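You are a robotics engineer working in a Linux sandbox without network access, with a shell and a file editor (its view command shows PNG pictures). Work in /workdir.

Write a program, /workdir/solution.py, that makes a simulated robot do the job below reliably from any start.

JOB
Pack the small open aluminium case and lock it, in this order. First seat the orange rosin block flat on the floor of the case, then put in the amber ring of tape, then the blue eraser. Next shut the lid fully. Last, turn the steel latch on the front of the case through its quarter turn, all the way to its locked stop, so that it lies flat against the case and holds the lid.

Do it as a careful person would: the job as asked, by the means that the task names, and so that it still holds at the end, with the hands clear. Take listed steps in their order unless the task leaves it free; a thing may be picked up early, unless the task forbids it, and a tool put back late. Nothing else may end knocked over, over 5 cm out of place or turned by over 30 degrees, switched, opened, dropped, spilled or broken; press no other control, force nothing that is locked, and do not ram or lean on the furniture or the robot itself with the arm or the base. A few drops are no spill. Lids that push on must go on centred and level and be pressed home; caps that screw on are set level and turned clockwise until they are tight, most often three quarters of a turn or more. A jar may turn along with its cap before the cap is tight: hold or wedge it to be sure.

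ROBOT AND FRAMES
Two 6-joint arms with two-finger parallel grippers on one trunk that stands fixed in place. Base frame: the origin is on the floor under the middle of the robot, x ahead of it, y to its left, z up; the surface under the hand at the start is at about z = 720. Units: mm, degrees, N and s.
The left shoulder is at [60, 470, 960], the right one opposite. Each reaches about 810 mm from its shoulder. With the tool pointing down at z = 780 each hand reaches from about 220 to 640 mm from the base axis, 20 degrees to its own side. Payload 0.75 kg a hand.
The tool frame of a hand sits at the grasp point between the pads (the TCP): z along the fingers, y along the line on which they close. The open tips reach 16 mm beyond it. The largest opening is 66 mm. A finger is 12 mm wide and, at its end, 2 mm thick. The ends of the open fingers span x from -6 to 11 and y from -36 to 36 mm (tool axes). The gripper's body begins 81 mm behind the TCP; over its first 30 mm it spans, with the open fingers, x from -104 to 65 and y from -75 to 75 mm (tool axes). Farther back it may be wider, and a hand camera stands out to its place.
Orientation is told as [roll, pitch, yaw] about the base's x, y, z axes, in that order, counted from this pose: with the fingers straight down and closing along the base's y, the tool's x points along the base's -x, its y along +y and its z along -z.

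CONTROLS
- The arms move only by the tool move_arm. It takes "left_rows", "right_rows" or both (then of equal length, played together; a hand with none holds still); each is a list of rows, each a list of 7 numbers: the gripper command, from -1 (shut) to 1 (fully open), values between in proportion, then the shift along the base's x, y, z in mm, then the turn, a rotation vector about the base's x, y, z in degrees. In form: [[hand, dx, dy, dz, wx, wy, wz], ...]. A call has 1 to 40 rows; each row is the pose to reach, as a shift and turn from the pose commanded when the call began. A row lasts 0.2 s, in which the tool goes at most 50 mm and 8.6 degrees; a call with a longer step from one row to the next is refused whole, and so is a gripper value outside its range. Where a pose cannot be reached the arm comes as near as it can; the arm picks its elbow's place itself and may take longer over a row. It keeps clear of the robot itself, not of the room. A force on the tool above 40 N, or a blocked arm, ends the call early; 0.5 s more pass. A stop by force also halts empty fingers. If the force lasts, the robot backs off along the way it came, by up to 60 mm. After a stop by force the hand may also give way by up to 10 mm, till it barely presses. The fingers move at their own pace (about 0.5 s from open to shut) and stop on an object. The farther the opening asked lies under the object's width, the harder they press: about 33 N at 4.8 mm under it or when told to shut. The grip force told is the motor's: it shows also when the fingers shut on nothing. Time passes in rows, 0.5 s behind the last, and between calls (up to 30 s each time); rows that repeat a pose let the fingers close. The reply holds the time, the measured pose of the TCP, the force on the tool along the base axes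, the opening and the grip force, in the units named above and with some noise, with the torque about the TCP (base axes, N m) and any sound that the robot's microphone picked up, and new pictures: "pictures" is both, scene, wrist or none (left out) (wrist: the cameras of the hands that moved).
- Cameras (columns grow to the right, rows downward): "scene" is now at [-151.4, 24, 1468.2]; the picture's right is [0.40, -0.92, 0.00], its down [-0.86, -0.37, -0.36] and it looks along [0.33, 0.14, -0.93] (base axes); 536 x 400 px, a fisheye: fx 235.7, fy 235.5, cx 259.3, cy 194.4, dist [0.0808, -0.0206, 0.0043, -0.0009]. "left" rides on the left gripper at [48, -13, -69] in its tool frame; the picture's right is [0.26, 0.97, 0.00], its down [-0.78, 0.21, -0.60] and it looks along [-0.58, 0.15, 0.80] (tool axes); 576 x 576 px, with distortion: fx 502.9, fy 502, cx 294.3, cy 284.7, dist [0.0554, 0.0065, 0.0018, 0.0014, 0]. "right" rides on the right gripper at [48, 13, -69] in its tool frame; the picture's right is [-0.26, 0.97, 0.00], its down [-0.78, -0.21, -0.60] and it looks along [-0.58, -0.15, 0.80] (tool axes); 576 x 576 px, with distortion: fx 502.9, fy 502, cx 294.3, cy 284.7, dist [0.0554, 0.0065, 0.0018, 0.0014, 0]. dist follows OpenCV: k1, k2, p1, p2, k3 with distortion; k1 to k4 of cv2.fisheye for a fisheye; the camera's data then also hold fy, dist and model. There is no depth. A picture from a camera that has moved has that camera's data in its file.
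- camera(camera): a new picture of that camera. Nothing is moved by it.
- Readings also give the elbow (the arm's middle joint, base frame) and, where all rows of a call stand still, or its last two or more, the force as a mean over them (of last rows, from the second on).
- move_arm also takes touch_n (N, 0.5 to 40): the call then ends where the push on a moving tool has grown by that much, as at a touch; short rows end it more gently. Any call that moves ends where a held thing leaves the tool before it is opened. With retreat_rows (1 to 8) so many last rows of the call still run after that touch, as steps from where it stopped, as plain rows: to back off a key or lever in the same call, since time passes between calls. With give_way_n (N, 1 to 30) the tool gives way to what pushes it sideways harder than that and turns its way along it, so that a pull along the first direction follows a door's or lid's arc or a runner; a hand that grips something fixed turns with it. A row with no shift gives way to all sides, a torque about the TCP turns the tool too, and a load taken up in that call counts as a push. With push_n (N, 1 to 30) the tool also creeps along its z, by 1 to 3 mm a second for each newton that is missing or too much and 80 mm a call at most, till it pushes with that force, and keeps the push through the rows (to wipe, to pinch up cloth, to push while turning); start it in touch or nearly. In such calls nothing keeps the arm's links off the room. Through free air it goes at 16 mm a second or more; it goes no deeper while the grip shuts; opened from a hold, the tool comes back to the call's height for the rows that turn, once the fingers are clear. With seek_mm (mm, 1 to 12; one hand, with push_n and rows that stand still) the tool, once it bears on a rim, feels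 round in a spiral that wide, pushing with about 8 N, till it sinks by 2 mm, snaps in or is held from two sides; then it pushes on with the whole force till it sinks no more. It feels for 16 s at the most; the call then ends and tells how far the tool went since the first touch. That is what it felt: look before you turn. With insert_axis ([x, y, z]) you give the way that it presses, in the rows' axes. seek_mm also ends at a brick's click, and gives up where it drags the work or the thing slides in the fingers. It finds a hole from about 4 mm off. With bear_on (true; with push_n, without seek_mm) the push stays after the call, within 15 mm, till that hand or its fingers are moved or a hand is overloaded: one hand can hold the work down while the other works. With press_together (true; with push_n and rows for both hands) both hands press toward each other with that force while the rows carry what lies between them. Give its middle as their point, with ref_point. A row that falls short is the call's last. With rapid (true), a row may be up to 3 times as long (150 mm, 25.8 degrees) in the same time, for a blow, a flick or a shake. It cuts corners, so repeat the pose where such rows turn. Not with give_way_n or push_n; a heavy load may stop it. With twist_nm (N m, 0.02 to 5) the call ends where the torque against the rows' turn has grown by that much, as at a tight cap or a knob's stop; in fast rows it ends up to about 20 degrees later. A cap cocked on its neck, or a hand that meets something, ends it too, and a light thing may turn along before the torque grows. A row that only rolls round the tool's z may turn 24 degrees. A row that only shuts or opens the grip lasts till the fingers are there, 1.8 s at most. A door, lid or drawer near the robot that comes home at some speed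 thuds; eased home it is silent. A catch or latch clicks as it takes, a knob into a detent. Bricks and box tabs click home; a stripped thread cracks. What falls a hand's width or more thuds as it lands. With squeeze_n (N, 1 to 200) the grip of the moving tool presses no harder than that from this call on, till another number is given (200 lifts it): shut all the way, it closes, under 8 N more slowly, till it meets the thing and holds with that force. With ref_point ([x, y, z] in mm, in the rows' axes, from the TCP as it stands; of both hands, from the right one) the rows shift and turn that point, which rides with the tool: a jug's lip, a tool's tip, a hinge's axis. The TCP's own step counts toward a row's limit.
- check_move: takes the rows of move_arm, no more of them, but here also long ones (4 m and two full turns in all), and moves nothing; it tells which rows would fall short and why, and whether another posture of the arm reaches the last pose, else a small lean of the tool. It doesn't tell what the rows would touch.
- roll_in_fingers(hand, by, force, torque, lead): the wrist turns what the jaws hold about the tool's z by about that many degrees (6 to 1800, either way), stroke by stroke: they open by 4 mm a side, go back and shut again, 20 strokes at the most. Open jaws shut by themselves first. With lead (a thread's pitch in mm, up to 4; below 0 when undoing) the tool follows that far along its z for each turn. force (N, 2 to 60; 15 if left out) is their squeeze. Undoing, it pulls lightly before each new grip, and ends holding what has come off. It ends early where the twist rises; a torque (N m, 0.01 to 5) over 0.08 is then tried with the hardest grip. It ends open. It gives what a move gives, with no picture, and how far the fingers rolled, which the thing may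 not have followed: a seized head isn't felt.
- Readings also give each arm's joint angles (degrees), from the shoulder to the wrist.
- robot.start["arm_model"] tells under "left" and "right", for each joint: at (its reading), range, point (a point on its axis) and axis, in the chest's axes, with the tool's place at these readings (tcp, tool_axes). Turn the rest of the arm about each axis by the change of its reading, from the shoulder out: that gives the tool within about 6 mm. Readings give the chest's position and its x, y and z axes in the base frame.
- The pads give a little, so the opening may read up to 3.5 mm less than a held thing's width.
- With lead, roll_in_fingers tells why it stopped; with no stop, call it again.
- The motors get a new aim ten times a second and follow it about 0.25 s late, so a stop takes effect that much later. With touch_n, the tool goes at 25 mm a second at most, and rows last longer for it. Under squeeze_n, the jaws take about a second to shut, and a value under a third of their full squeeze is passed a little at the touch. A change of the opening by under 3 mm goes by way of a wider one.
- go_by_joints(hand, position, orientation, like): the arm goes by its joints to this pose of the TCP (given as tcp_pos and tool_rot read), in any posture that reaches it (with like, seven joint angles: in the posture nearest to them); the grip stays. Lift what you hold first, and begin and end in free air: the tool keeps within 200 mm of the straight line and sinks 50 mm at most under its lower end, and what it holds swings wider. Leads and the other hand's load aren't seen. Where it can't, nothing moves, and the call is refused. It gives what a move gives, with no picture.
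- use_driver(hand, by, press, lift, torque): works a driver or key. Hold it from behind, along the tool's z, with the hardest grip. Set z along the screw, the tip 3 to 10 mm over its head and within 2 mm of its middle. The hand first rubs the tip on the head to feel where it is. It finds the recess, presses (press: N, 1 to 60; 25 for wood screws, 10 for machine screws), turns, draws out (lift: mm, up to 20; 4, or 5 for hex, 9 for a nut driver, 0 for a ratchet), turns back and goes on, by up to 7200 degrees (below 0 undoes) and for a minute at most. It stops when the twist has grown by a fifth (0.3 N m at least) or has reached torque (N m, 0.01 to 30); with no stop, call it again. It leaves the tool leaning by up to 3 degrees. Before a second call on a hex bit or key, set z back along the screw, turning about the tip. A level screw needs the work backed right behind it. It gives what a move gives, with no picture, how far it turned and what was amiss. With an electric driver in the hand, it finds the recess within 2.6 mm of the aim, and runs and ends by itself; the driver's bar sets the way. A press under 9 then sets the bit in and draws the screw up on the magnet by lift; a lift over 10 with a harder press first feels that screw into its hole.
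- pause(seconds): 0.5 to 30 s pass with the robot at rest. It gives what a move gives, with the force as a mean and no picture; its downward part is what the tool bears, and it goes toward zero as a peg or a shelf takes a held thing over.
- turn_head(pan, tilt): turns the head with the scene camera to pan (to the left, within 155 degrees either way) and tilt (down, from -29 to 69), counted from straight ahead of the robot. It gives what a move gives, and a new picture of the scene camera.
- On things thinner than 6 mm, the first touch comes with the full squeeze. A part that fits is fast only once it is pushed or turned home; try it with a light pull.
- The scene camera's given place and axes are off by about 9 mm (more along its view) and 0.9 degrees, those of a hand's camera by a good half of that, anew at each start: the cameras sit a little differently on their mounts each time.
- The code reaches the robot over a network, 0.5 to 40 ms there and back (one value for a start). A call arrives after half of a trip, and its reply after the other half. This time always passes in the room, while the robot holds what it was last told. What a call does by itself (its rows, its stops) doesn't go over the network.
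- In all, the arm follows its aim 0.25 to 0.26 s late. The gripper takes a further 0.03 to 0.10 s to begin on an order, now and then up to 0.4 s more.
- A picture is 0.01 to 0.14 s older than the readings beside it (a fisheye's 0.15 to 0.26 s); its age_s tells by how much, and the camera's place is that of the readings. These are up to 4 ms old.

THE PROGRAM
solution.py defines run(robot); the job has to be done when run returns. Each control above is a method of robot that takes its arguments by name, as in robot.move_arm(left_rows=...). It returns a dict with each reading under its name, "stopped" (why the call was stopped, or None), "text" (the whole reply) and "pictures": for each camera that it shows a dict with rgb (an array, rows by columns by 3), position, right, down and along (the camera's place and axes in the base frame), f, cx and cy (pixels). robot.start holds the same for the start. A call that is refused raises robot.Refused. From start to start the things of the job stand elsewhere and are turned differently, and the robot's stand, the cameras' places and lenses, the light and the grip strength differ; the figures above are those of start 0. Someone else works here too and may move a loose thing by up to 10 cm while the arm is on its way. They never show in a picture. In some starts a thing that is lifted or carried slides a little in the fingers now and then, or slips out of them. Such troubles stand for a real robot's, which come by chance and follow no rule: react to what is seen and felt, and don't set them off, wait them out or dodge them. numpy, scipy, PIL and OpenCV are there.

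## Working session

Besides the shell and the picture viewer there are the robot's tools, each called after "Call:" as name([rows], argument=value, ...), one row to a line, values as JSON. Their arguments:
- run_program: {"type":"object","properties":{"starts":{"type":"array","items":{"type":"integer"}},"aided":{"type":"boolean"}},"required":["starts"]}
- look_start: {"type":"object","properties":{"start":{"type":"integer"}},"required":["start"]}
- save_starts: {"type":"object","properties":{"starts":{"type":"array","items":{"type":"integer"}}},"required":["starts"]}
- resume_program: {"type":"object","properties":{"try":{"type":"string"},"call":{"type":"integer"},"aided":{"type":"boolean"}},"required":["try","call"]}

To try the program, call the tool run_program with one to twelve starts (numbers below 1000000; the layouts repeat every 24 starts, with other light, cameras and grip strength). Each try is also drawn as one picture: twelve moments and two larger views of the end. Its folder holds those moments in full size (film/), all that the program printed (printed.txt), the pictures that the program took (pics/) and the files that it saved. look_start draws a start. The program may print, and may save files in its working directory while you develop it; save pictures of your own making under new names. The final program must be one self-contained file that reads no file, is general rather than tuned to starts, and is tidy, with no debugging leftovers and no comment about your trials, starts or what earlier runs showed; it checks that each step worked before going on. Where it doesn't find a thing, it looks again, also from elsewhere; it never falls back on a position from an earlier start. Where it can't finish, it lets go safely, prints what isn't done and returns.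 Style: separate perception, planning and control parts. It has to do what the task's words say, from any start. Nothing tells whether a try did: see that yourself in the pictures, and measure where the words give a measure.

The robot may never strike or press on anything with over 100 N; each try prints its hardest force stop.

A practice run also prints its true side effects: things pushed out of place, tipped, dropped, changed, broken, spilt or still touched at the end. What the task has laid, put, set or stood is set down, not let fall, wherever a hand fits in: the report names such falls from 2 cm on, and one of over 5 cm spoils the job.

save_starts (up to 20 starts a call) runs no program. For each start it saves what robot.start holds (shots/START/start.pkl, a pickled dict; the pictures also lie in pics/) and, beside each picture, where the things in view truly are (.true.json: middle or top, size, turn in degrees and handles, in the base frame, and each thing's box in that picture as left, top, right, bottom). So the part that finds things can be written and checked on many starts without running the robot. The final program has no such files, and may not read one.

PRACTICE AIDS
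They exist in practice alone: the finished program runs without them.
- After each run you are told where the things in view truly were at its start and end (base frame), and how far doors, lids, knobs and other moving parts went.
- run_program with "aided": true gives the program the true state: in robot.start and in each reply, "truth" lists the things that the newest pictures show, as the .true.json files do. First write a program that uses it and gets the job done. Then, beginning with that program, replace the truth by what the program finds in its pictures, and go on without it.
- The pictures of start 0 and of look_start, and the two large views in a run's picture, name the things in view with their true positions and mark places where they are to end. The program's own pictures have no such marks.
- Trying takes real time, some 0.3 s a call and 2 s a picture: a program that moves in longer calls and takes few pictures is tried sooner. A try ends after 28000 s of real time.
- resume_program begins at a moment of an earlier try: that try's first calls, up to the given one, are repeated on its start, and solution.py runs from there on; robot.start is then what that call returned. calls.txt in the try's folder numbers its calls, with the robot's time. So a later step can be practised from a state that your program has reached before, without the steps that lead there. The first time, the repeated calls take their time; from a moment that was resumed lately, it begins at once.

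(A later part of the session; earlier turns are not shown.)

```bash
cd /workdir && cat src/a_geometry.py src/b_view.py src/c_fingers.py src/d_case.py
```

```text
"""Packs the rosin, the tape and the eraser into the aluminium case, shuts it and locks it.

Parts: geometry, perception, planning, control, job.  Units are mm, degrees and N.
"""
import contextlib
import copy
import functools
import itertools
from dataclasses import dataclass, replace

import cv2
import numpy as np
from scipy.optimize import least_squares
from scipy.spatial.transform import Rotation

# ======================================================================================
# Geometry: frames, the arms' kinematics and the shapes of the things
# ======================================================================================

HANDS = ("left", "right")
SIDE = {"left": 1.0, "right": -1.0}
TABLE_Z = 720.0
UP = np.array([0.0, 0.0, 1.0])
POINTING_DOWN = np.diag([-1.0, 1.0, -1.0])
TIP = np.array([2.5, 0.0, 16.0])  # middle between the finger ends, in the tool frame
FULL_OPENING = 66.0

UPPER_ARM, UPPER_ARM_CRANK, FOREARM, WRIST_TO_TCP = 305.94, 11.31, 300.0, 199.8


def rot_x(angle):
    c, s = np.cos(np.radians(angle)), np.sin(np.radians(angle))
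    return np.array([[1, 0, 0], [0, c, -s], [0, s, c]])


def rot_y(angle):
    c, s = np.cos(np.radians(angle)), np.sin(np.radians(angle))
    return np.array([[c, 0, s], [0, 1, 0], [-s, 0, c]])


def rot_z(angle):
    c, s = np.cos(np.radians(angle)), np.sin(np.radians(angle))
    return np.array([[c, -s, 0], [s, c, 0], [0, 0, 1]])


def rot_vec(vector):
    return cv2.Rodrigues(np.radians(np.asarray(vector, float)))[0]


def turn_of(matrix):
    return Rotation.from_matrix(matrix).as_rotvec(degrees=True)


def norm(vectors):
    return np.sqrt(np.einsum("...i,...i", vectors, vectors))


def unit(vectors):
    vectors = np.asarray(vectors, float)
    return vectors / np.maximum(norm(vectors), 1e-9)[..., None]


def wrap(angle, period=360.0):
    return (angle + period / 2) % period - period / 2


class Pose:
    """A rigid frame: origin p, axes in the columns of R.  Calling it maps points out of it."""

    def __init__(self, p=(0, 0, 0), R=None):
        self.p = np.array(p, float)
        self.R = np.eye(3) if R is None else np.array(R, float)

    def __call__(self, points):
        return np.asarray(points, float) @ self.R.T + self.p

    def __matmul__(self, other):
        return Pose(self(other.p), self.R @ other.R)

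    def inverse(self):
        return Pose(-self.p @ self.R, self.R.T)

    def local(self, points):
        return (np.asarray(points, float) - self.p) @ self.R

    def shifted(self, shift):
        return Pose(self.p + shift, self.R)

    def nudged(self, change):
        """Shifted by change[:3] and turned about its origin by the rotation vector change[3:]."""
        return Pose(self.p + change[:3], rot_vec(change[3:6]) @ self.R)

    def beyond(self, other):
        """The change by which another pose is nudged into this one."""
        return np.append(self.p - other.p, turn_of(self.R @ other.R.T))

    @property
    def yaw(self):
        return np.degrees(np.arctan2(self.R[1, 0] - self.R[0, 1], self.R[0, 0] + self.R[1, 1]))

    @property
    def tilt(self):
        return np.degrees(np.arccos(np.clip(self.R[2, 2], -1, 1)))


class Box:
    """A block between two corners that are given in a frame."""

    def __init__(self, frame, low, high):
        low, high = np.array(low, float), np.array(high, float)
        self.frame, self.half = frame @ Pose((low + high) / 2), np.abs(high - low) / 2

    def distance(self, points):
        """Distance of points from the block, below zero inside it."""
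        beyond = np.abs(self.frame.local(points)) - self.half
        deepest = np.maximum(np.maximum(beyond[..., 0], beyond[..., 1]), beyond[..., 2])
        return norm(np.maximum(beyond, 0)) + np.minimum(deepest, 0)

    def surface(self, spacing):
        ticks = [np.linspace(-1, 1, 2 + int(2 * half / spacing)) for half in self.half]
        grid = np.array(list(itertools.product(*ticks)))
        return self.frame(grid[np.abs(grid).max(axis=1) == 1] * self.half)


def leaning(lean, yaw=0.0):
    """Tool axes with the fingers tilted from straight down toward the heading yaw."""
    return rot_z(yaw) @ rot_y(-lean) @ POINTING_DOWN


def tool_at(tip, R):
    """The tool pose with the axes R whose finger ends are at tip."""
    return Pose(np.asarray(tip, float) - R @ TIP, R)


def in_work_area(point):
    return 120 < point[0] < 640 and abs(point[1]) < 450


def shoulder(hand):
    return np.array([60.0, 470.0 * SIDE[hand], 960.0])


def forward(hand, q):
    """The tool pose for six joint angles."""
    s = -SIDE[hand]
    waist = rot_z(s * q[0])
    forearm = waist @ rot_y(q[1] + q[2])
    R = forearm @ rot_z(s * q[3]) @ rot_y(q[4]) @ rot_z(s * q[5])
    elbow = shoulder(hand) + waist @ rot_y(q[1] + UPPER_ARM_CRANK)[:, 2] * UPPER_ARM
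    return Pose(elbow + forearm[:, 2] * FOREARM + R[:, 2] * WRIST_TO_TCP, R)


def inverse(hand, tool):
    """Joint angles for a tool pose, elbow up.  Out of reach, the elbow comes out straight."""
    s = -SIDE[hand]
    wrist = tool.p - tool.R[:, 2] * WRIST_TO_TCP - shoulder(hand)
    waist = np.degrees(np.arctan2(wrist[1], wrist[0]))
    cos_bend = (wrist @ wrist - UPPER_ARM ** 2 - FOREARM ** 2) / (2 * UPPER_ARM * FOREARM)
    bend = np.arccos(np.clip(cos_bend, -1, 1))
    upper = np.degrees(np.arctan2(norm(wrist[:2]), wrist[2])
                       - np.arctan2(FOREARM * np.sin(bend), UPPER_ARM + FOREARM * np.cos(bend)))
    bend = np.degrees(bend)
    M = (rot_z(waist) @ rot_y(upper + bend)).T @ tool.R
    roll, pitch, spin = np.degrees([np.arctan2(M[1, 2], M[0, 2]),
                                    np.arccos(np.clip(M[2, 2], -1, 1)),
                                    np.arctan2(M[2, 1], -M[2, 0])])
    return np.array([s * waist, upper - UPPER_ARM_CRANK, bend + UPPER_ARM_CRANK,
                     s * roll, pitch, s * spin])


def finger_hull(side, opening):
    """Corners of one wedge-shaped finger in the tool frame."""
    sections = [(16.0, -2.4, 7.4, 0.1, 1.7), (-28.0, -18.0, 16.5, 4.4, 21.5),
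                (-43.0, -23.5, 28.5, 5.9, 25.5), (-54.0, -21.0, 26.0, 7.0, 26.0)]
    return np.array([[x, side * (opening / 2 + y), z] for z, x0, x1, y0, y1 in sections
                     for x in (x0, x1) for y in (y0, y1)])


# The case's frame lies under its middle: x from the latch to the hinge, z up.
CASE_HALF = np.array([38.0, 54.0])
CASE_WALL, CASE_FLOOR, CASE_RIM = 3.0, 3.0, 50.0
LID_HINGE, LID_OPEN, LID_THICKNESS = np.array([39.0, 0.0, 50.0]), 100.0, 32.0
LATCH_PIVOT, LATCH_OPEN = np.array([-41.0, 0.0, 22.0]), 80.0


def hinged(pivot, angle):
    return Pose(pivot, rot_y(angle)) @ Pose(-pivot)


def lid_frame(angle):
    """Maps points of the shut lid to where they are at an opening angle."""
    return hinged(LID_HINGE, angle)


def latch_frame(angle):
    """Maps points of the locked latch to where they are at an opening angle."""
    return hinged(LATCH_PIVOT, -angle)


@dataclass(frozen=True)
class Thing:
    """A thing to pack.  Its frame lies at its middle; the fingers take it across its y."""
    name: str
    colour: str
    size: tuple
    rounding: float
    bore: float = 0.0  # the hole of a ring

    @property
    def half(self):
        return np.array(self.size) / 2

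    def hull(self):
        core = self.half - self.rounding
        if self.bore:
            profile = core * [1, 0, 1] + self.rounding * unit([[1, 0, 0], [1, 0, 1], [0, 0, 1]])
            profile = np.concatenate([profile, profile * [1, 1, -1]])
            return np.concatenate([profile @ rot_z(angle).T for angle in range(0, 360, 10)])
        corner = core + self.rounding * unit(list(itertools.product((0, 1), repeat=3))[1:])
        return np.concatenate([corner * signs for signs in itertools.product((1, -1), repeat=3)])


ROSIN = Thing("rosin block", "orange", (46.0, 36.0, 16.0), 2.0)
TAPE = Thing("ring of tape", "orange", (40.3, 40.3, 12.0), 0.2, bore=28.8)
ERASER = Thing("eraser", "blue", (49.6, 15.6, 8.0), 3.0)
THINGS = (ROSIN, TAPE, ERASER)


class TapeOnEdge(Thing):
    """The ring of tape, taken as a solid wheel."""

    def hull(self):
        return TAPE.hull[:, [0, 2, 1]]


# The shapes that the things have where a fall leaves them standing on a narrow side.
ROSIN_ON_SIDE = replace(ROSIN, size=(46.0, 16.0, 36.0))
ROSIN_ON_END = replace(ROSIN, size=(36.0, 16.0, 46.0))
TAPE_ON_EDGE = TapeOnEdge(TAPE.name, TAPE.colour, (40.3, 12.0, 40.3), TAPE.rounding)
ERASER_ON_SIDE = replace(ERASER, size=(49.6, 8.0, 15.6))
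STANDING = {ROSIN: [ROSIN_ON_SIDE, ROSIN_ON_END], TAPE: [TAPE_ON_EDGE], ERASER: [ERASER_ON_SIDE]}


# ======================================================================================
# Perception
# ======================================================================================

def sample(image, pixels):
    """Bilinear values of an image at pixels of shape (rows, columns, 2)."""
    return np.atleast_3d(cv2.remap(image, pixels.astype(np.float32), None, cv2.INTER_LINEAR,
                                   borderMode=cv2.BORDER_REPLICATE))


def best_first(options):
    return sorted(options, key=lambda option: -option[0])


def camera_pose(picture):
    axes = np.array([picture["right"], picture["down"], picture["along"]], float).T
    return Pose(picture["position"], Rotation.from_matrix(axes).as_matrix())


def nominal_mount(hand):
    """Where a hand's camera is meant to sit, in the tool frame."""
    s = SIDE[hand]
    right = unit([0.256 * s, 0.9667, 0.0])
    down = unit(np.cross([-0.5768, 0.1527 * s, 0.8025], right))
    return Pose([48.0, -12.7 * s, -69.0], np.array([right, down, np.cross(right, down)]).T)


class HandView:
    """An undistorted picture of a hand camera, with the tool pose that was read for it."""

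    def __init__(self, hand, picture, opening, mount_shift):
        self.focal = np.array([picture["f"], picture["fy"]])
        self.centre = np.array([picture["cx"], picture["cy"]])
        matrix = np.array([[self.focal[0], 0, self.centre[0]],
                           [0, self.focal[1], self.centre[1]], [0, 0, 1]])
        self.size = np.array(picture["rgb"].shape[1::-1])
        source, _ = cv2.initUndistortRectifyMap(matrix, np.array(picture["dist"], float), None,
                                                matrix, tuple(self.size), cv2.CV_32FC2)
        self.rgb = sample(np.asarray(picture["rgb"], np.float32), source)
        self.valid = ((source > 1) & (source < self.size - 2)).all(axis=2)
        self.shade = np.log(cv2.GaussianBlur(self.rgb, (0, 0), 0.7) + 25.0)
        self.hand, self.opening = hand, opening
        self.tool = camera_pose(picture) @ nominal_mount(hand).inverse()
        self.mount = nominal_mount(hand).shifted(mount_shift)

    def project(self, points):
        """Pixels of points that are given in the tool frame."""
        seen = self.mount.local(points)
        return seen[..., :2] / np.maximum(seen[..., 2:], 1.0) * self.focal + self.centre

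    def scale_at(self, point):
        """Pixels per mm at a point in the tool frame."""
        return self.focal[0] / norm(point - self.mount.p)

    def ray(self, pixel):
        """Direction through a pixel, in the tool frame."""
        return self.mount.R @ unit(np.append((np.asarray(pixel) - self.centre) / self.focal, 1.0))

    def within(self, mask, pixels):
        index = np.clip(np.rint(pixels).astype(int), 0, self.size - 1)
        return mask[index[..., 1], index[..., 0]] & (np.abs(index - pixels) < 1).all(axis=-1)


class Edges:
    """Points along straight model edges.  Each edge is (start, end, bright): bright is a
    direction toward the side that looks brighter, or None where either side may."""

    def __init__(self, segments, spacing):
        rows = []
        for start, end, bright in segments:
            start, end = np.array(start, float), np.array(end, float)
            count = max(1, int(norm(end - start) / spacing))
            rows += [(start + (end - start) * (i + 0.5) / count, unit(end - start),
                      np.zeros(3) if bright is None else bright) for i in range(count)]
        self.points, self.along, self.bright = map(np.array, zip(*rows))

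    def seen(self, view, pose):
        """Pixels and normals (toward the bright side) of the model at a pose in the tool frame."""
        pixels = view.project(pose(self.points))
        along = unit(view.project(pose(self.points + self.along)) - pixels)
        normals = along[:, ::-1] * [1, -1]
        to_bright = view.project(pose(self.points + self.bright)) - pixels
        return pixels, normals * np.where((normals * to_bright).sum(1) < 0, -1, 1)[:, None]

    def contrast(self, step):
        """Edge strength from colour steps of shape (points, any, 3)."""
        signed = self.bright.any(axis=1)[:, None]
        return np.where(signed, step.mean(axis=-1), np.sqrt((step ** 2).mean(axis=-1)))


def search_edges(view, edges, poses, usable, reach, stride):
    """Slides the model over the picture from each pose; returns (score, pose), best first."""
    shifts = np.arange(-reach, reach + 1, stride)
    shifts = np.stack(np.meshgrid(shifts, shifts), -1).reshape(-1, 2)
    soft = cv2.GaussianBlur(view.shade, (0, 0), 0.4 * stride)
    matches = []
    for pose in poses:
        pixels, normals = edges.seen(view, pose)
        at, across = pixels[:, None] + shifts, 0.8 * stride * normals[:, None]
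        strength = edges.contrast(sample(soft, at + across) - sample(soft, at - across))
        score = (np.tanh(strength / 0.5) * view.within(usable, at)).mean(axis=0)
        middle = pose(edges.points.mean(axis=0))
        distance = norm(middle - view.mount.p)
        target = view.mount.p + distance * view.ray(view.project(middle) + shifts[score.argmax()])
        matches.append((score.max(), pose.shifted(target - middle)))
    return best_first(matches)


def snap_edges(view, edges, pose, usable, reach):
    """For each model point the best picture edge along its normal: pixel, normal, weight."""
    pixels, normals = edges.seen(view, pose)
    steps = np.arange(-reach - 1.5, reach + 1.6, 0.5)
    profile = sample(view.shade, pixels[:, None] + normals[:, None] * steps[:, None])
    strength, steps = edges.contrast(profile[:, 4:] - profile[:, :-4]), steps[2:-2]
    before, here, after = strength[:, :-2], strength[:, 1:-1], strength[:, 2:]
    peaks = np.where((here >= before) & (here >= after), np.maximum(here, 0), 0)
    rows, best = np.arange(len(pixels)), (peaks / (1 + (steps[1:-1] / reach) ** 2)).argmax(axis=1)
    before, here, after = before[rows, best], here[rows, best], after[rows, best]
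    finer = np.clip(0.25 * (after - before) / np.maximum(2 * here - before - after, 1e-6), -1, 1)
    found = pixels + normals * (steps[best + 1] + finer)[:, None]
    weight = np.clip((peaks[rows, best] - 0.03) / 0.15, 0, 1)
    return found, normals, weight * (view.within(usable, pixels) & view.within(usable, found))


def fit_edges(view, edges, pose, usable, prior, reaches=(7, 5, 3, 2)):
    """Refines a pose on the picture's edges; prior(pose) gives further residuals.
    Returns the pose and, per point, how well it lies on an edge (0 to 1)."""
    for reach in reaches:
        found, normals, weight = snap_edges(view, edges, pose, usable, reach)

        def misses(candidate):
            return ((view.project(candidate(edges.points)) - found) * normals).sum(axis=1)

        def residuals(change):
            candidate = pose.nudged(change)
            miss = misses(candidate)
            softened = miss / (1 + (miss / (0.3 * reach)) ** 2) ** 0.35
            return np.concatenate([0.4 * np.sqrt(weight) * softened, prior(candidate)])

        pose = pose.nudged(least_squares(residuals, np.zeros(6), max_nfev=15).x)
    return pose, weight * np.exp(-0.5 * (misses(pose) / (0.45 * reaches[-1])) ** 2)


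def found_share(view, points, usable, on_edge, least_in_sight=0.6):
    """The share of the edge points in sight that the picture bears out."""
    in_sight = view.within(usable, view.project(points)).sum()
    return on_edge.sum() / max(in_sight, least_in_sight * len(points), 1)


def outline_mask(view, points):
    """The pixels covered by the convex hull of points in the tool frame."""
    mask = np.zeros(view.valid.shape, np.uint8)
    pixels = np.rint(np.clip(view.project(points), -2e4, 2e4)).astype(np.int32)
    return cv2.fillConvexPoly(mask, cv2.convexHull(pixels), 1) > 0


def grown(mask, radius):
    disc = cv2.getStructuringElement(cv2.MORPH_ELLIPSE, (2 * radius + 1, 2 * radius + 1))
    return cv2.dilate(mask.astype(np.uint8), disc) > 0


def clear_of_fingers(view):
    fingers = [outline_mask(view, finger_hull(side, view.opening)) for side in (1, -1)]
    return view.valid & ~grown(fingers[0] | fingers[1], 6)


def measure_mount(view):
    """How far the camera sits off its nominal place, from the dark finger ends in its picture.
    Returns the share of their outline that was found and the shift in the tool frame."""
    segments = []
    for s in (1, -1):
        inner = s * (view.opening / 2 + 0.1)
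        near, far = np.array([7.4, inner, 16.1]), np.array([-2.4, inner, 15.9])
        outer = near + [0, s * 1.65, 0]
        segments += [(outer, outer + 14 * np.array([0.205, s * 0.426, -1]), [1, 0, 0]),
                     (near, far, [0, -s, 0]),
                     (far, far + 20 * np.array([-0.356, s * 0.098, -1]), [0, -s, 0])]
    edges = Edges(segments, 1.0)
    depths = [Pose(view.mount.R[:, 2] * d) for d in range(-16, 17, 2)]
    pose = search_edges(view, edges, depths, view.valid, 72, 4)[0][1]
    pose, on_edge = fit_edges(view, edges, pose, view.valid, lambda p: turn_of(p.R) / 0.05)
    return on_edge.mean(), view.mount.p - nominal_mount(view.hand).p - pose.p


def mirrored(segments):
    flip = np.array([1, -1, 1])
    return segments + [(a * flip, b * flip, None if bright is None else bright * flip)
                       for a, b, bright in segments]


def placed(frame, segments):
    return [(frame(a), frame(b), None if bright is None else frame.R @ bright)
            for a, b, bright in segments]


FRONT_EDGES = mirrored([((-37.3, 17, 10.1), (-37.3, 42, 10.1), (0, 0, -1)),
                        ((-38.0, 17, 41.0), (-38.0, 36, 41.0), (0, 0, 1)),
                        ((-37.8, 43.5, 11), (-37.8, 43.5, 35), (0, 1, 0)),
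                        ((-39.4, 13.9, 17), (-39.4, 13.9, 39), (0, -1, 0))])
RIM_EDGES = mirrored([((-34.9, 0, 49.8), (-34.9, 38, 49.8), (-1, 0, 0)),
                      ((-37.9, 16, 49.4), (-37.9, 36, 49.4), (1, 0, 1)),
                      ((38.1, 0, 49.4), (38.1, 42, 49.4), None),
                      ((-22, 51.0, 49.6), (22, 51.0, 49.6), (0, 1, 0)),
                      ((-28, 54.2, 49.5), (28, 54.2, 49.5), (0, -1, 0)),
                      ((35.0, 0, 40.7), (35.0, 36, 40.7), (0, 0, 1))])
LID_RIM_EDGES = mirrored([((-28, 54.0, 50.6), (28, 54.0, 50.6), None),
                          ((37.9, 20, 50.9), (37.9, 42, 50.9), None),
                          ((-35.0, 18, 51.1), (-35.0, 38, 51.1), None),
                          ((35.2, 0, 50.6), (35.2, 38, 50.6), None)])
LID_OUTSIDE_EDGES = mirrored([((-38.0, 16, 67.6), (-38.0, 42, 67.6), (0, 0, 1)),
                              ((-38.0, 16, 58.3), (-38.0, 42, 58.3), (0, 0, -1)),
                              ((-37.8, 43.5, 59), (-37.8, 43.5, 67), (0, 1, 0)),
                              ((-27.2, 18, 82.0), (-27.2, 40, 82.0), (-1, 0, 0)),
                              ((26.0, 0, 82.0), (26.0, 20, 82.0), (1, 0, 0)),
                              ((-24, 43.3, 82.0), (15, 43.3, 82.0), (0, 1, 0))])
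LATCH_BARS = np.array([[(-42.3, y, z) for y in range(-5, 6, 2)] for z in (40.0, 58.1)])
CASE_SEEN = 0.62  # share of the edges


def lid_segments(angle):
    return placed(lid_frame(angle), LID_OUTSIDE_EDGES if angle < 30 else LID_RIM_EDGES)


def case_edges(lid_angle):
    """The edges that show from the front; with None, those that show whatever the lid does."""
    if lid_angle is None:
        return Edges(FRONT_EDGES, 2.0)
    return Edges(FRONT_EDGES + RIM_EDGES * (lid_angle > 70) + lid_segments(lid_angle), 3.0)


def fit_case(view, edges, guess, doubt, usable):
    """The share of its edges found, and the case's pose in the tool frame, searched within
    doubt (mm, degrees) of a guess."""
    middle = Pose(edges.points.mean(axis=0))
    toward = (guess @ middle).p - view.mount.p
    distance = norm(toward)
    reach = int(view.focal[0] * (doubt[0] / distance + np.radians(doubt[1])))

    def around(pose, depths, turns):
        return [(pose @ middle).nudged(np.append(toward / distance * d, view.mount.R @ turn))
                @ middle.inverse() for d in depths for turn in turns]

    def prior(pose):
        return turn_of(pose.R @ guess.R.T) / 4.0

    rolls = [(0, 0, a) for a in np.linspace(-doubt[1], doubt[1], 1 + 2 * int(doubt[1] / 3))]
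    depths = np.linspace(-doubt[0], doubt[0], 1 + 2 * int(doubt[0] / 6))
    rough = search_edges(view, edges, around(guess, depths, rolls), usable, reach, 4)[0][1]
    tilts = np.linspace(-doubt[1], doubt[1], 1 + 2 * int(doubt[1] / 3)) * 0.8
    turns = list(itertools.product(tilts, tilts, (-2, 0, 2)))
    starts = search_edges(view, edges, around(rough, (-6, 0, 6), turns), usable, 10, 2)[:4]
    pose, on_edge = max((fit_edges(view, edges, start, usable, prior, (5, 3, 2))
                         for _, start in starts), key=lambda fit: fit[1].sum())
    return found_share(view, pose(edges.points), usable, on_edge), pose


def spot_case(view, tool, edges, centre):
    """Searches the table around a point for the case; returns what fit_case returns."""
    usable, to_tool = clear_of_fingers(view), tool.inverse()
    guesses = [to_tool @ Pose([centre[0] + x, centre[1] + y, TABLE_Z], rot_z(yaw))
               for x in range(-90, 91, 30) for y in (-70, 0, 70) for yaw in range(-24, 25, 6)]
    fits = []
    for _, guess in search_edges(view, edges, guesses, usable, 76, 4)[:3]:
        fits.append(fit_case(view, edges, guess, (24, 6), usable))
        if fits[-1][0] > CASE_SEEN:
            break
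    return best_first(fits)[0]


def case_in_place(view, edges, expected, usable):
    """Whether the few edges in a close picture show the case where it is expected."""
    def prior(pose):
        change = expected.inverse() @ pose
        return np.append((change(UP * CASE_RIM) - UP * CASE_RIM) / [2.0, 2.0, 1.0],
                         turn_of(change.R) / 0.5)

    scale = view.scale_at(expected(UP * CASE_RIM))
    starts = [expected @ Pose([x, y, 0]) for x in range(-4, 5, 2) for y in range(-4, 5, 2)]
    start = search_edges(view, edges, starts, usable, 0, int(scale))[0][1]
    pose, on_edge = fit_edges(view, edges, start, usable, prior, scale * np.array([2, 1.4, 1.0]))
    return found_share(view, pose(edges.points), usable, on_edge, 0.05) > 0.5


def measure_lid(view, case, usable):
    """The lid's opening angle; case is the case's pose in the tool frame."""
    return max((search_edges(view, Edges(lid_segments(angle), 3.0), [case], usable, 0, 2)[0][0],
                angle) for angle in range(0, int(LID_OPEN) + 1))[1]


def measure_latch(view, case):
    """The latch's opening angle, from its two gleaming cross bars; None if they do not show."""
    grey = view.shade.mean(axis=2)

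    def gleam(angle):
        pixels = view.project(case(latch_frame(angle)(LATCH_BARS)))
        across = 0.22 * (pixels[0, -1] - pixels[0, 0])[::-1] * [1, -1]
        beside = np.maximum(sample(grey, pixels + across), sample(grey, pixels - across))
        return (sample(grey, pixels) - beside).mean(axis=1).min()

    strength, angle = max((gleam(angle), angle) for angle in range(-5, int(LATCH_OPEN) + 8))
    return angle if strength > 0.12 else None
```

```bash
cd /workdir && cat src/e_things.py src/f_calibrate.py src/m_control.py; cat dev/stage.py
```

```text
THING_SEEN = 0.55  # share of the outline
HELD_PRECISION = np.array([3.3, 3.3, 6.3, 7.0, 6.5, 7.0])  # of find_held, as shift and turn
BLOB_LEVELS = {"orange": (0.9, 1.15, 1.35), "blue": (0.2, 0.55, 0.7)}


def blobs(mask, least_area=60):
    contours, _ = cv2.findContours(mask.astype(np.uint8), cv2.RETR_EXTERNAL,
                                   cv2.CHAIN_APPROX_SIMPLE)
    return [cv2.convexHull(c) for c in contours if cv2.contourArea(c) >= least_area]


def glare_on_orange(warmth, brightness):
    """How much each pixel glares (0 to 1) in broad patches that adjoin something orange."""
    orange = np.zeros(warmth.shape, np.uint8)
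    for hull in blobs(warmth > 0.95):
        cv2.fillConvexPoly(orange, hull, 1)
    orange = grown(orange, 5)
    wood = np.append(brightness[(np.abs(warmth - 0.5) < 0.25) & ~orange], 4.5)
    glare = np.clip((brightness - np.percentile(wood, 90) - 0.08) / 0.3, 0, 1)
    _, patches = cv2.connectedComponents(grown(~grown(glare < 0.4, 6), 9).astype(np.uint8))
    return glare * (orange | np.isin(patches, patches[orange & (patches > 0)]))


def log_colours(view):
    """The logarithms of the picture's colours, and by how much red exceeds blue."""
    log = np.log(cv2.GaussianBlur(view.rgb, (0, 0), 0.9) + 12.0)
    return log, log[..., 0] - log[..., 2]


def tinted(view, colour, on_lining=0.0):
    """A copy of the view whose shade tells how orange or blue each pixel is.  Against the case's
    dark brown lining, orange shows by its brightness: on_lining (0 to 1) blends that in."""
    log, warmth = log_colours(view)
    if colour == "blue":
        tint = -warmth
    else:
        glare = glare_on_orange(warmth, log.mean(axis=2))
        tint = np.maximum(np.clip(warmth, 0.5, 1.4), 0.5 + 0.9 * glare)
        tint += on_lining * (np.clip(log[..., 0] + 0.7 * warmth, 3.7, 5.8) - tint)
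    view = copy.copy(view)
    view.shade = tint.astype(np.float32)
    return view


def ring_top(ring):
    return [(rot_z(a) @ point, rot_z(a + 12) @ point, None) for a in range(0, 360, 12)
            for point in ([ring.half[0], 0, ring.half[2]], [ring.bore / 2, 0, ring.half[2]])]


def outline(view, thing, pose):
    """A block's silhouette, tinted on the inside, or a ring's silhouette and top edges."""
    pixels = view.project(pose(thing.hull)).astype(np.float32)
    corners = thing.hull[cv2.convexHull(pixels, returnPoints=False)[:, 0]]
    sides = [(a, b) for a, b in zip(corners, np.roll(corners, -1, axis=0)) if norm(b - a) > 1.2]
    if thing.bore:
        return Edges([(a, b, None) for a, b in sides if min(a[2], b[2]) < 0] + ring_top(thing), 2.0)
    return Edges([(a, b, -unit(a + b)) for a, b in sides], 2.0)


def fit_outline(view, thing, guesses, usable, prior, reach, least_in_sight):
    """The share of its outline found, and the thing's pose in the tool frame, searched within
    reach (mm) of the guesses."""
    scale = view.scale_at(guesses[0].p)
    stride = max(2, int((0.8 if thing.bore else 1.2) * scale))
    pose = best_first(search_edges(view, outline(view, thing, guess), [guess], usable,
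                                   int(reach * scale), stride)[0] for guess in guesses)[0][1]
    for snap in (2.5, 1.8, 1.3, 1.0) if thing.bore else (4.0, 2.5, 1.5, 1.0):
        edges = outline(view, thing, pose)
        pose, on_edge = fit_edges(view, edges, pose, usable, prior, [max(3.2, snap * scale)])
    sides = np.abs(edges.along[:, 0]) > 0.7
    slender = thing.size[0] > 2 * thing.size[1]  # then only its ends tell it from a stripe
    return min(found_share(view, pose(edges.points[part]), usable, on_edge[part], least_in_sight)
               for part in ((sides, ~sides) if slender else [slice(None)])), pose


def fit_lying(view, tool, thing, middle, usable, reach, least_in_sight):
    """Fits a thing that lies flat, within reach (mm) of a point.  Returns the share of its
    outline that was found and its pose in the base frame."""
    def prior(pose):
        pose = tool @ pose
        return np.append(np.degrees(pose.R[:2, 2]) / 0.5, (pose.p[2] - middle[2]) / 2.0)

    fits = []
    for yaws in [[0]] if thing.bore else [range(-45, 45, 9), range(45, 135, 9)]:
        guesses = [tool.inverse() @ Pose(middle, rot_z(yaw)) for yaw in yaws]
        share, pose = fit_outline(view, thing, guesses, usable, prior, reach, least_in_sight)
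        fits.append((share, tool @ pose))
    return best_first(fits)[0]


def find_on_table(view, tool, thing, usable):
    """Tries each patch of the thing's colour and size; returns what fit_lying returns."""
    tints, eye, height = tinted(view, thing.colour), tool(view.mount.p), TABLE_Z + thing.half[2]
    fits, tried = [(0.0, None)], []
    for level in BLOB_LEVELS[thing.colour]:
        for hull in blobs((tints.shade > level) & usable):
            ray = tool.R @ view.ray(cv2.minAreaRect(hull)[0])
            middle = eye + ray * (height - eye[2]) / min(ray[2], -0.05)
            face = thing.size[0] * thing.size[1] * view.scale_at(tool.local(middle)) ** 2
            grazing = norm(middle - eye) > -1000 * ray[2]
            if (0.25 < cv2.contourArea(hull) / face < 3.5 and in_work_area(middle) and not grazing
                    and all(norm(middle - other) > 5 for other in tried)):
                tried.append(middle)
                fits.append(fit_lying(view if thing.bore else tints, tool, thing, middle, usable,
                                      22.0, 0.9))
    return best_first(fits)[0]


def find_held(view, thing, expected):
    """The share of its outline found and the pose in the tool frame of a thing that the pads
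    hold: it may have slid along them or swivelled between them."""
    def prior(pose):
        return np.append((pose.p - expected.p) / [6.0, 0.5, 6.0],
                         turn_of(pose.R @ expected.R.T) / [1.0, 8.0, 1.0])

    shown = view if thing.bore else tinted(view, thing.colour, on_lining=0.5)
    usable, fits = clear_of_fingers(view), []
    for pitches in ((0,), (10, 20, 30), (-10, -20, -30)):
        guesses = [expected.nudged(np.array([0, 0, z, 0, pitch, 0]))
                   for z in (0, -4, 4, -9, 9) for pitch in pitches]
        share, pose = fit_outline(shown, thing, guesses, usable, prior, 12.0, 0.45)
        fits.append((share - 0.02 * norm(prior(pose)), pose))
    return best_first(fits)[0]


def outside_of_case(view, case):
    """The pixels that the case's body does not cover; case is its pose in the tool frame."""
    return ~outline_mask(view, whole_case(case).surface(200))


def inside_of_case(view, case):
    """The pixels that show the inside of the case through its opening."""
    inner = CASE_HALF - CASE_WALL - 1.5
    return outline_mask(view, Box(case, (*-inner, CASE_RIM), (*inner, CASE_RIM)).surface(200))


def find_in_case(view, tool, case, thing, level, usable):
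    """Looks in the case for a thing that rests at about a level above the table.
    Returns what fit_lying returns."""
    usable = usable & inside_of_case(view, tool.inverse() @ case)
    if not usable.any():
        return 0.0, None
    if not thing.bore:
        view = tinted(view, thing.colour, on_lining=1.0)
    share, pose = fit_lying(view, tool, thing, case(UP * (level + thing.half[2])), usable, 36, 0.35)
    inside = (np.abs(case.local(pose(thing.hull))[:, :2]) < CASE_HALF + 1).all()
    return share * inside, pose


def colour_in_case(view, tool, case, thing, packed):
    """Whether the case holds a patch of the thing's colour that no packed thing accounts for."""
    case, warmth = tool.inverse() @ case, log_colours(view)[1]
    scale = view.scale_at(case(UP * CASE_RIM / 2))
    patch = warmth > 1.5 if thing.colour == "orange" else warmth < -0.55
    for other, pose in packed.items():
        if other.colour == thing.colour:
            patch &= ~grown(outline_mask(view, case(pose(other.hull))), int(4 * scale))
    return (patch & inside_of_case(view, case) & clear_of_fingers(view)).sum() > 80 * scale ** 2


JOINT_OFFSET_SPREAD = np.array([1.5, 1.0, 1.3, 3.0, 2.5, 2.5])


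@dataclass
class Sighting:
    """The case as one hand saw it: the joint angles read and its pose in the tool frame."""
    hand: str
    q: np.ndarray
    case: Pose


def on_table(pose):
    """The upright pose on the table nearest to a measured pose of the case."""
    middle = pose([0, 0, CASE_RIM])
    return Pose([middle[0], middle[1], TABLE_Z], rot_z(pose.yaw))


def stands_upright(pose):
    return pose.tilt < 6 and abs(pose.p[2] - TABLE_Z) < 12


def calibrate(sightings):
    """The joint offsets with which all sightings show one case upright on the table.
    Returns them by hand, the case's pose and each sighting's miss."""
    first = on_table(forward(sightings[0].hand, sightings[0].q) @ sightings[0].case)
    landmark = Pose([0, 0, CASE_RIM])

    def unpack(x):
        case = Pose(first.p + [x[12], x[13], 0], rot_z(first.yaw + x[14]))
        return dict(zip(HANDS, x[:12].reshape(2, 6))), case

    def misses(x):
        offsets, case = unpack(x)
        seen = [forward(s.hand, s.q + offsets[s.hand]) @ s.case @ landmark for s in sightings]
        return np.array([[*(pose.p - case(landmark.p)), *(2.5 * turn_of(pose.R @ case.R.T))]
                         for pose in seen])

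    def residuals(x):
        offsets, _ = unpack(x)
        tip_errors = [forward(hand, q + offsets[hand])(TIP) - forward(hand, q)(TIP)
                      for hand, q in {s.hand: s.q for s in sightings}.items()]
        return np.concatenate([misses(x).ravel(), x[:12] / np.tile(JOINT_OFFSET_SPREAD, 2),
                               np.ravel(tip_errors) / 6.0])

    best = least_squares(residuals, np.zeros(15), loss="soft_l1", f_scale=2.0).x
    return (*unpack(best), norm(misses(best)))


# ======================================================================================
# Control
# ======================================================================================

ROW_TIME, MAX_ROWS = 0.2, 40
FAST, CAREFUL, SLOW = 150.0, 60.0, 25.0  # mm/s
JOINT_FRICTION = np.array([0.13, 0.29, 0.25, 0.13, 0.21, 0.15])  # as an angle of lag
SHORTFALLS = ("out of reach", "would meet")


class Setback(Exception):
    """A step did not go as planned."""


class Stop(Setback):
    """An arm stopped on its way."""


def gravity_sag(hand, q):
    """How far ahead of each soft joint its command has to lie to bear the arm's weight."""
    s = -SIDE[hand]
    forearm = rot_y(q[1] + q[2])
    wrist = forearm @ rot_z(s * q[3])
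    moment = np.cross(UP, (wrist @ rot_y(q[4]))[:, 2])
    upper, fore = np.sin(np.radians(q[1] + UPPER_ARM_CRANK)), forearm[0, 2]
    return np.array([0, -1.06 * upper - 0.76 * fore, -0.34 * fore - 0.06 * moment[1],
                     -0.09 * s * moment @ forearm[:, 2], 0.15 * moment @ wrist[:, 1], 0])


class Lag:
    """Tells the command with which an arm comes to rest at given joint readings.  A Kalman
    filter learns what the model of sag and friction leaves out."""

    def __init__(self, hand):
        self.hand = hand
        self.state = np.zeros(12)  # shift and turn of the command, more friction for each joint
        self.doubt = np.diag(np.repeat([3.0, 0.6, 0.1, 0.1], 3) ** 2)

    def command(self, q, heading):
        """The commanded tool pose, for joints that last moved in the directions of heading."""
        sag = gravity_sag(self.hand, q)
        friction = JOINT_FRICTION + 0.63 * np.abs(sag) + self.state[6:]
        return forward(self.hand, q + sag + heading * friction).nudged(self.state)

    def unsettle(self, shift, turn):
        self.doubt[:6, :6] += np.diag(np.repeat([shift, turn], 3) ** 2)

    def learn(self, command, q, heading):
        """Takes in that the arm has come to rest in free air at q under a command."""
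        jacobian = np.array([forward(self.hand, q + step).beyond(forward(self.hand, q))
                             for step in np.eye(6)]).T
        effect = np.hstack([np.eye(6), jacobian * heading])
        surprise = command.beyond(self.command(q, heading))
        weight = np.linalg.inv(effect @ self.doubt @ effect.T + 0.15 ** 2 * jacobian @ jacobian.T
                               + 0.01 * np.eye(6))
        disbelief = max(1.0, surprise @ weight @ surprise / 30)
        gain = self.doubt @ effect.T @ weight / disbelief
        self.state += gain @ surprise
        self.doubt -= gain @ effect @ self.doubt
        if disbelief > 2:  # believe it if it comes again
            self.unsettle(*(0.2 * norm(surprise.reshape(2, 3))))


def subdivided(hand, path, max_shift, max_turn):
    """A joint path with so many steps put in that the tool's steps stay within the limits."""
    fine = [path[0]]
    for a, b in zip(path, path[1:]):
        poses = [forward(hand, a + (b - a) * t) for t in np.linspace(0, 1, 7)]
        need = max(max(norm(v.p - u.p) / max_shift, norm(turn_of(v.R @ u.R.T)) / max_turn)
                   for u, v in zip(poses, poses[1:]))
        count = max(1, int(np.ceil(6 * need)))
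        fine += [a + (b - a) * (i + 1) / count for i in range(count)]
    return fine


def in_turns(hand, path):
    """Near full stretch, the friction of a shoulder and an elbow that turn against each other
    reads as a force that can stop the robot.  Returns a path on which they take turns there,
    the one that lifts the hand first."""
    def bent(q, shoulder_angle, elbow_angle):
        wrist = forward(hand, [q[0], shoulder_angle, elbow_angle, *q[3:]])(-WRIST_TO_TCP * UP)
        axes = forward(hand, q).R
        return inverse(hand, Pose(wrist + axes[:, 2] * WRIST_TO_TCP, axes))

    result = [path[0]]
    for q in path[1:]:
        last = result[-1]
        step = q - last
        if min(q[2], last[2]) > STRETCHED or step[1] * step[2] >= 0:
            result.append(q)
        elif abs(step[2]) < 0.7:
            result.append(bent(q, q[1] + step[2] / 2, last[2]))
        else:
            stairs = np.linspace(last, q, 2 + int(min(abs(step[2]), 2 * abs(step[1])) / 5))
            for a, b in zip(stairs, stairs[1:]):
                result += [bent((a + b) / 2, *(np.minimum(a, b)[1:3] - 0.3)), b]
    return result


class Link:
    """Calls the robot and keeps its newest readings."""

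    def __init__(self, robot):
        self.robot = robot
        self.readings = dict(robot.start)
        self.clicks = 0

    def call(self, control, **arguments):
        try:
            reply = getattr(self.robot, control)(**arguments)
        except self.robot.Refused as refusal:
            raise Setback(f"{control} refused: {refusal}") from refusal
        self.readings.update(reply)
        self.clicks += sum("click" in line for line in reply["text"].splitlines()
                           if "heard" in line)
        return reply


class Arm:
    """Moves one arm along joint paths, making up for sag, friction and joint offsets."""

    def __init__(self, link, hand):
        self.link, self.hand = link, hand
        self.offset = np.zeros(6)  # true minus read joint angles
        self.mount_shift = np.zeros(3)
        self.heading = np.zeros(6)  # the direction in which each joint moved last
        self.lag = Lag(hand)
        self.command = self._command_for(self.q).shifted(-2.8 * UP)
        self.shaken = False  # after a stop, the command is known only roughly
        self.grip = 1.0
        self.last_look = None
        self.load = None  # the thing in the fingers and its pose in the tool frame

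    @property
    def opening(self):
        return self.link.readings[self.hand + "_width"]

    @property
    def holding(self):
        return self.load is not None and self.opening > 0.4 * self.load[0].size[1]

    @property
    def q(self):
        readings = self.link.readings
        axes = forward(self.hand, np.delete(readings[self.hand + "_joint angles"], 2)).R
        return inverse(self.hand, Pose(readings[self.hand + "_tcp_pos"], axes)) + self.offset

    @property
    def tool(self):
        return forward(self.hand, self.q)

    def _command_for(self, q):
        return self.lag.command(q - self.offset, self.heading)

    def _learn(self):
        self.lag.learn(self.command, self.q - self.offset, self.heading)
        self.shaken = False

    def _play(self, commands):
        commands = straight_poses([self.command] + commands, 45.0, 7.8)
        for first in range(0, len(commands), MAX_ROWS):
            batch = commands[first:first + MAX_ROWS]
            rows = [[self.grip, *pose.beyond(self.command).tolist()] for pose in batch]
            reply = self.link.call("move_arm", **{self.hand + "_rows": rows})
            self.command = batch[-1]
            trouble = reply["stopped"] or next((s for s in SHORTFALLS if s in reply["text"]), None)
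            if trouble:
                self.heading, self.shaken = np.zeros(6), True
                self.command = forward(self.hand, self.q - self.offset).shifted(7 * UP)
                self.lag.unsettle(8.0, 2.0)
                raise Stop(f"the {self.hand} arm stopped ({trouble})")

    def follow(self, path, speed=FAST, touching=False):
        """Moves through joint waypoints.  With touching, the path may end against something."""
        drift = 0.1 + 0.002 * norm(forward(self.hand, path[-1]).p - self.tool.p)
        self.lag.unsettle(drift, drift / 6)
        path = subdivided(self.hand, [self.q, *path], speed * ROW_TIME,
                          min(7.0, 0.6 * speed * ROW_TIME))
        path, commands = in_turns(self.hand, path), []
        for a, b in zip(path, path[1:]):
            before, turning = self.heading, np.abs(b - a) > 0.02
            self.heading = np.where(turning, np.sign(b - a), before)
            if min(a[2], b[2]) <= STRETCHED and self.heading[1] * self.heading[2] <= 0:
                self.heading[1:3] = self.heading[1 if turning[1] else 2]
            if (self.heading != before)[1:3].any():
                commands.append(self._command_for(a))
            commands.append(self._command_for(b))
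        easing = self._command_for(0.3 * path[-2] + 0.7 * path[-1])
        self._play(commands[:-1] + [easing] + commands[-1:] * 3)
        if not touching:
            self._learn()

    def move(self, *poses, speed=CAREFUL, touching=False):
        """Moves the tool through poses on straight lines."""
        self.follow([inverse(self.hand, pose) for pose in straight_poses([self.tool, *poses])],
                    speed, touching)

    def miss(self, pose):
        """Where the finger ends are, counted from where a pose has them."""
        return self.tool(TIP) - pose(TIP)

    def lower(self, goal):
        """Lowers the hand through a pose until something holds it up.
        Returns how far above the pose that was."""
        start = self.miss(goal)[2]
        for height in (36, 22, 9, -5, -9, -13):
            if height < start - 6:
                aim = goal.shifted(height * UP)
                self.move(aim, speed=SLOW, touching=True)
                if self.miss(aim)[2] > (7 if height > 0 else 3):
                    break
                if height > 0:
                    self._learn()
        return self.miss(goal)[2]

    def set_opening(self, opening):
        """Moves the fingers; the arm stays where it is and no longer presses."""
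        self.grip = float(np.clip(2 * opening / FULL_OPENING - 1, -1, 1))
        for _ in range(3):
            before = self.opening
            self._play([self._command_for(self.q)] * 3)
            if abs(self.opening - opening) < 1.5 or abs(self.opening - before) < 0.5:
                break

    def look(self):
        """A picture of the hand's camera, and the true tool pose for it."""
        picture = self.link.call("camera", camera=self.hand)["pictures"][self.hand]
        view = HandView(self.hand, picture, self.opening, self.mount_shift)
        self.last_look = view, forward(self.hand, inverse(self.hand, view.tool) + self.offset)
        return self.last_look

def stage(job,thing,target):
    global plan_pick
    obs=job.obstacles(without=thing);goal=plan_pick(job.arms,job.case,thing,target,None,obs)
    if goal is None: say('no stage plan',target.p);return
    grasp=goal.in_hand.inverse();turn=(target.inverse()@goal.grasp@goal.in_hand).yaw;orig=plan_pick
    def forced(arms,case,thing,pose,seat,obstacles):
        w=best_first(ways_to_take(goal.arm,thing,pose,grasp,range(0,360,15) if thing.bore else (turn,turn+180),obstacles));return w[0][1] if w else None
    plan_pick=forced
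    try: pick=job.close_in(thing)
    finally: plan_pick=orig
    if pick is None: say('no stage pick');return
    with contextlib.suppress(Setback): job.take(thing,pick)
    arm=pick.arm
    job.travel(arm,goal.way_up[-1]);arm.move(*goal.way_up[::-1],goal.grasp,speed=SLOW,touching=True)
    arm.load=None;arm.set_opening(goal.opening);arm.move(goal.above);job.open_wide(arm);job.park(arm);say('STAGED',thing.name,target.p)
    return True
def run(robot):
    job=Job(robot);job.calibrate_cameras();persist(job.calibrate_arms,3);job.survey(THINGS,SEARCH_ORIGIN)
    rng=np.random.default_rng(int(abs(sum(robot.start['left_tcp_pos']))*10))
    for t in (ROSIN,ERASER):
        for _ in range(6):
            if t not in job.lying: job.locate(t,SEARCH_ORIGIN)
            p=job.lying[t].p
            try:
                if stage(job,t,Pose([rng.uniform(job.case.p[0]-255,225),p[1]+rng.uniform(-30,30),p[2]],rot_z(rng.uniform(60,120)))): break
            except Setback: pass
    for t in THINGS: persist(lambda: job.pack(t), 9)
    persist(job.shut_lid,4);persist(job.lock_latch,4)
    for a in job.arms: job.park(a)
```

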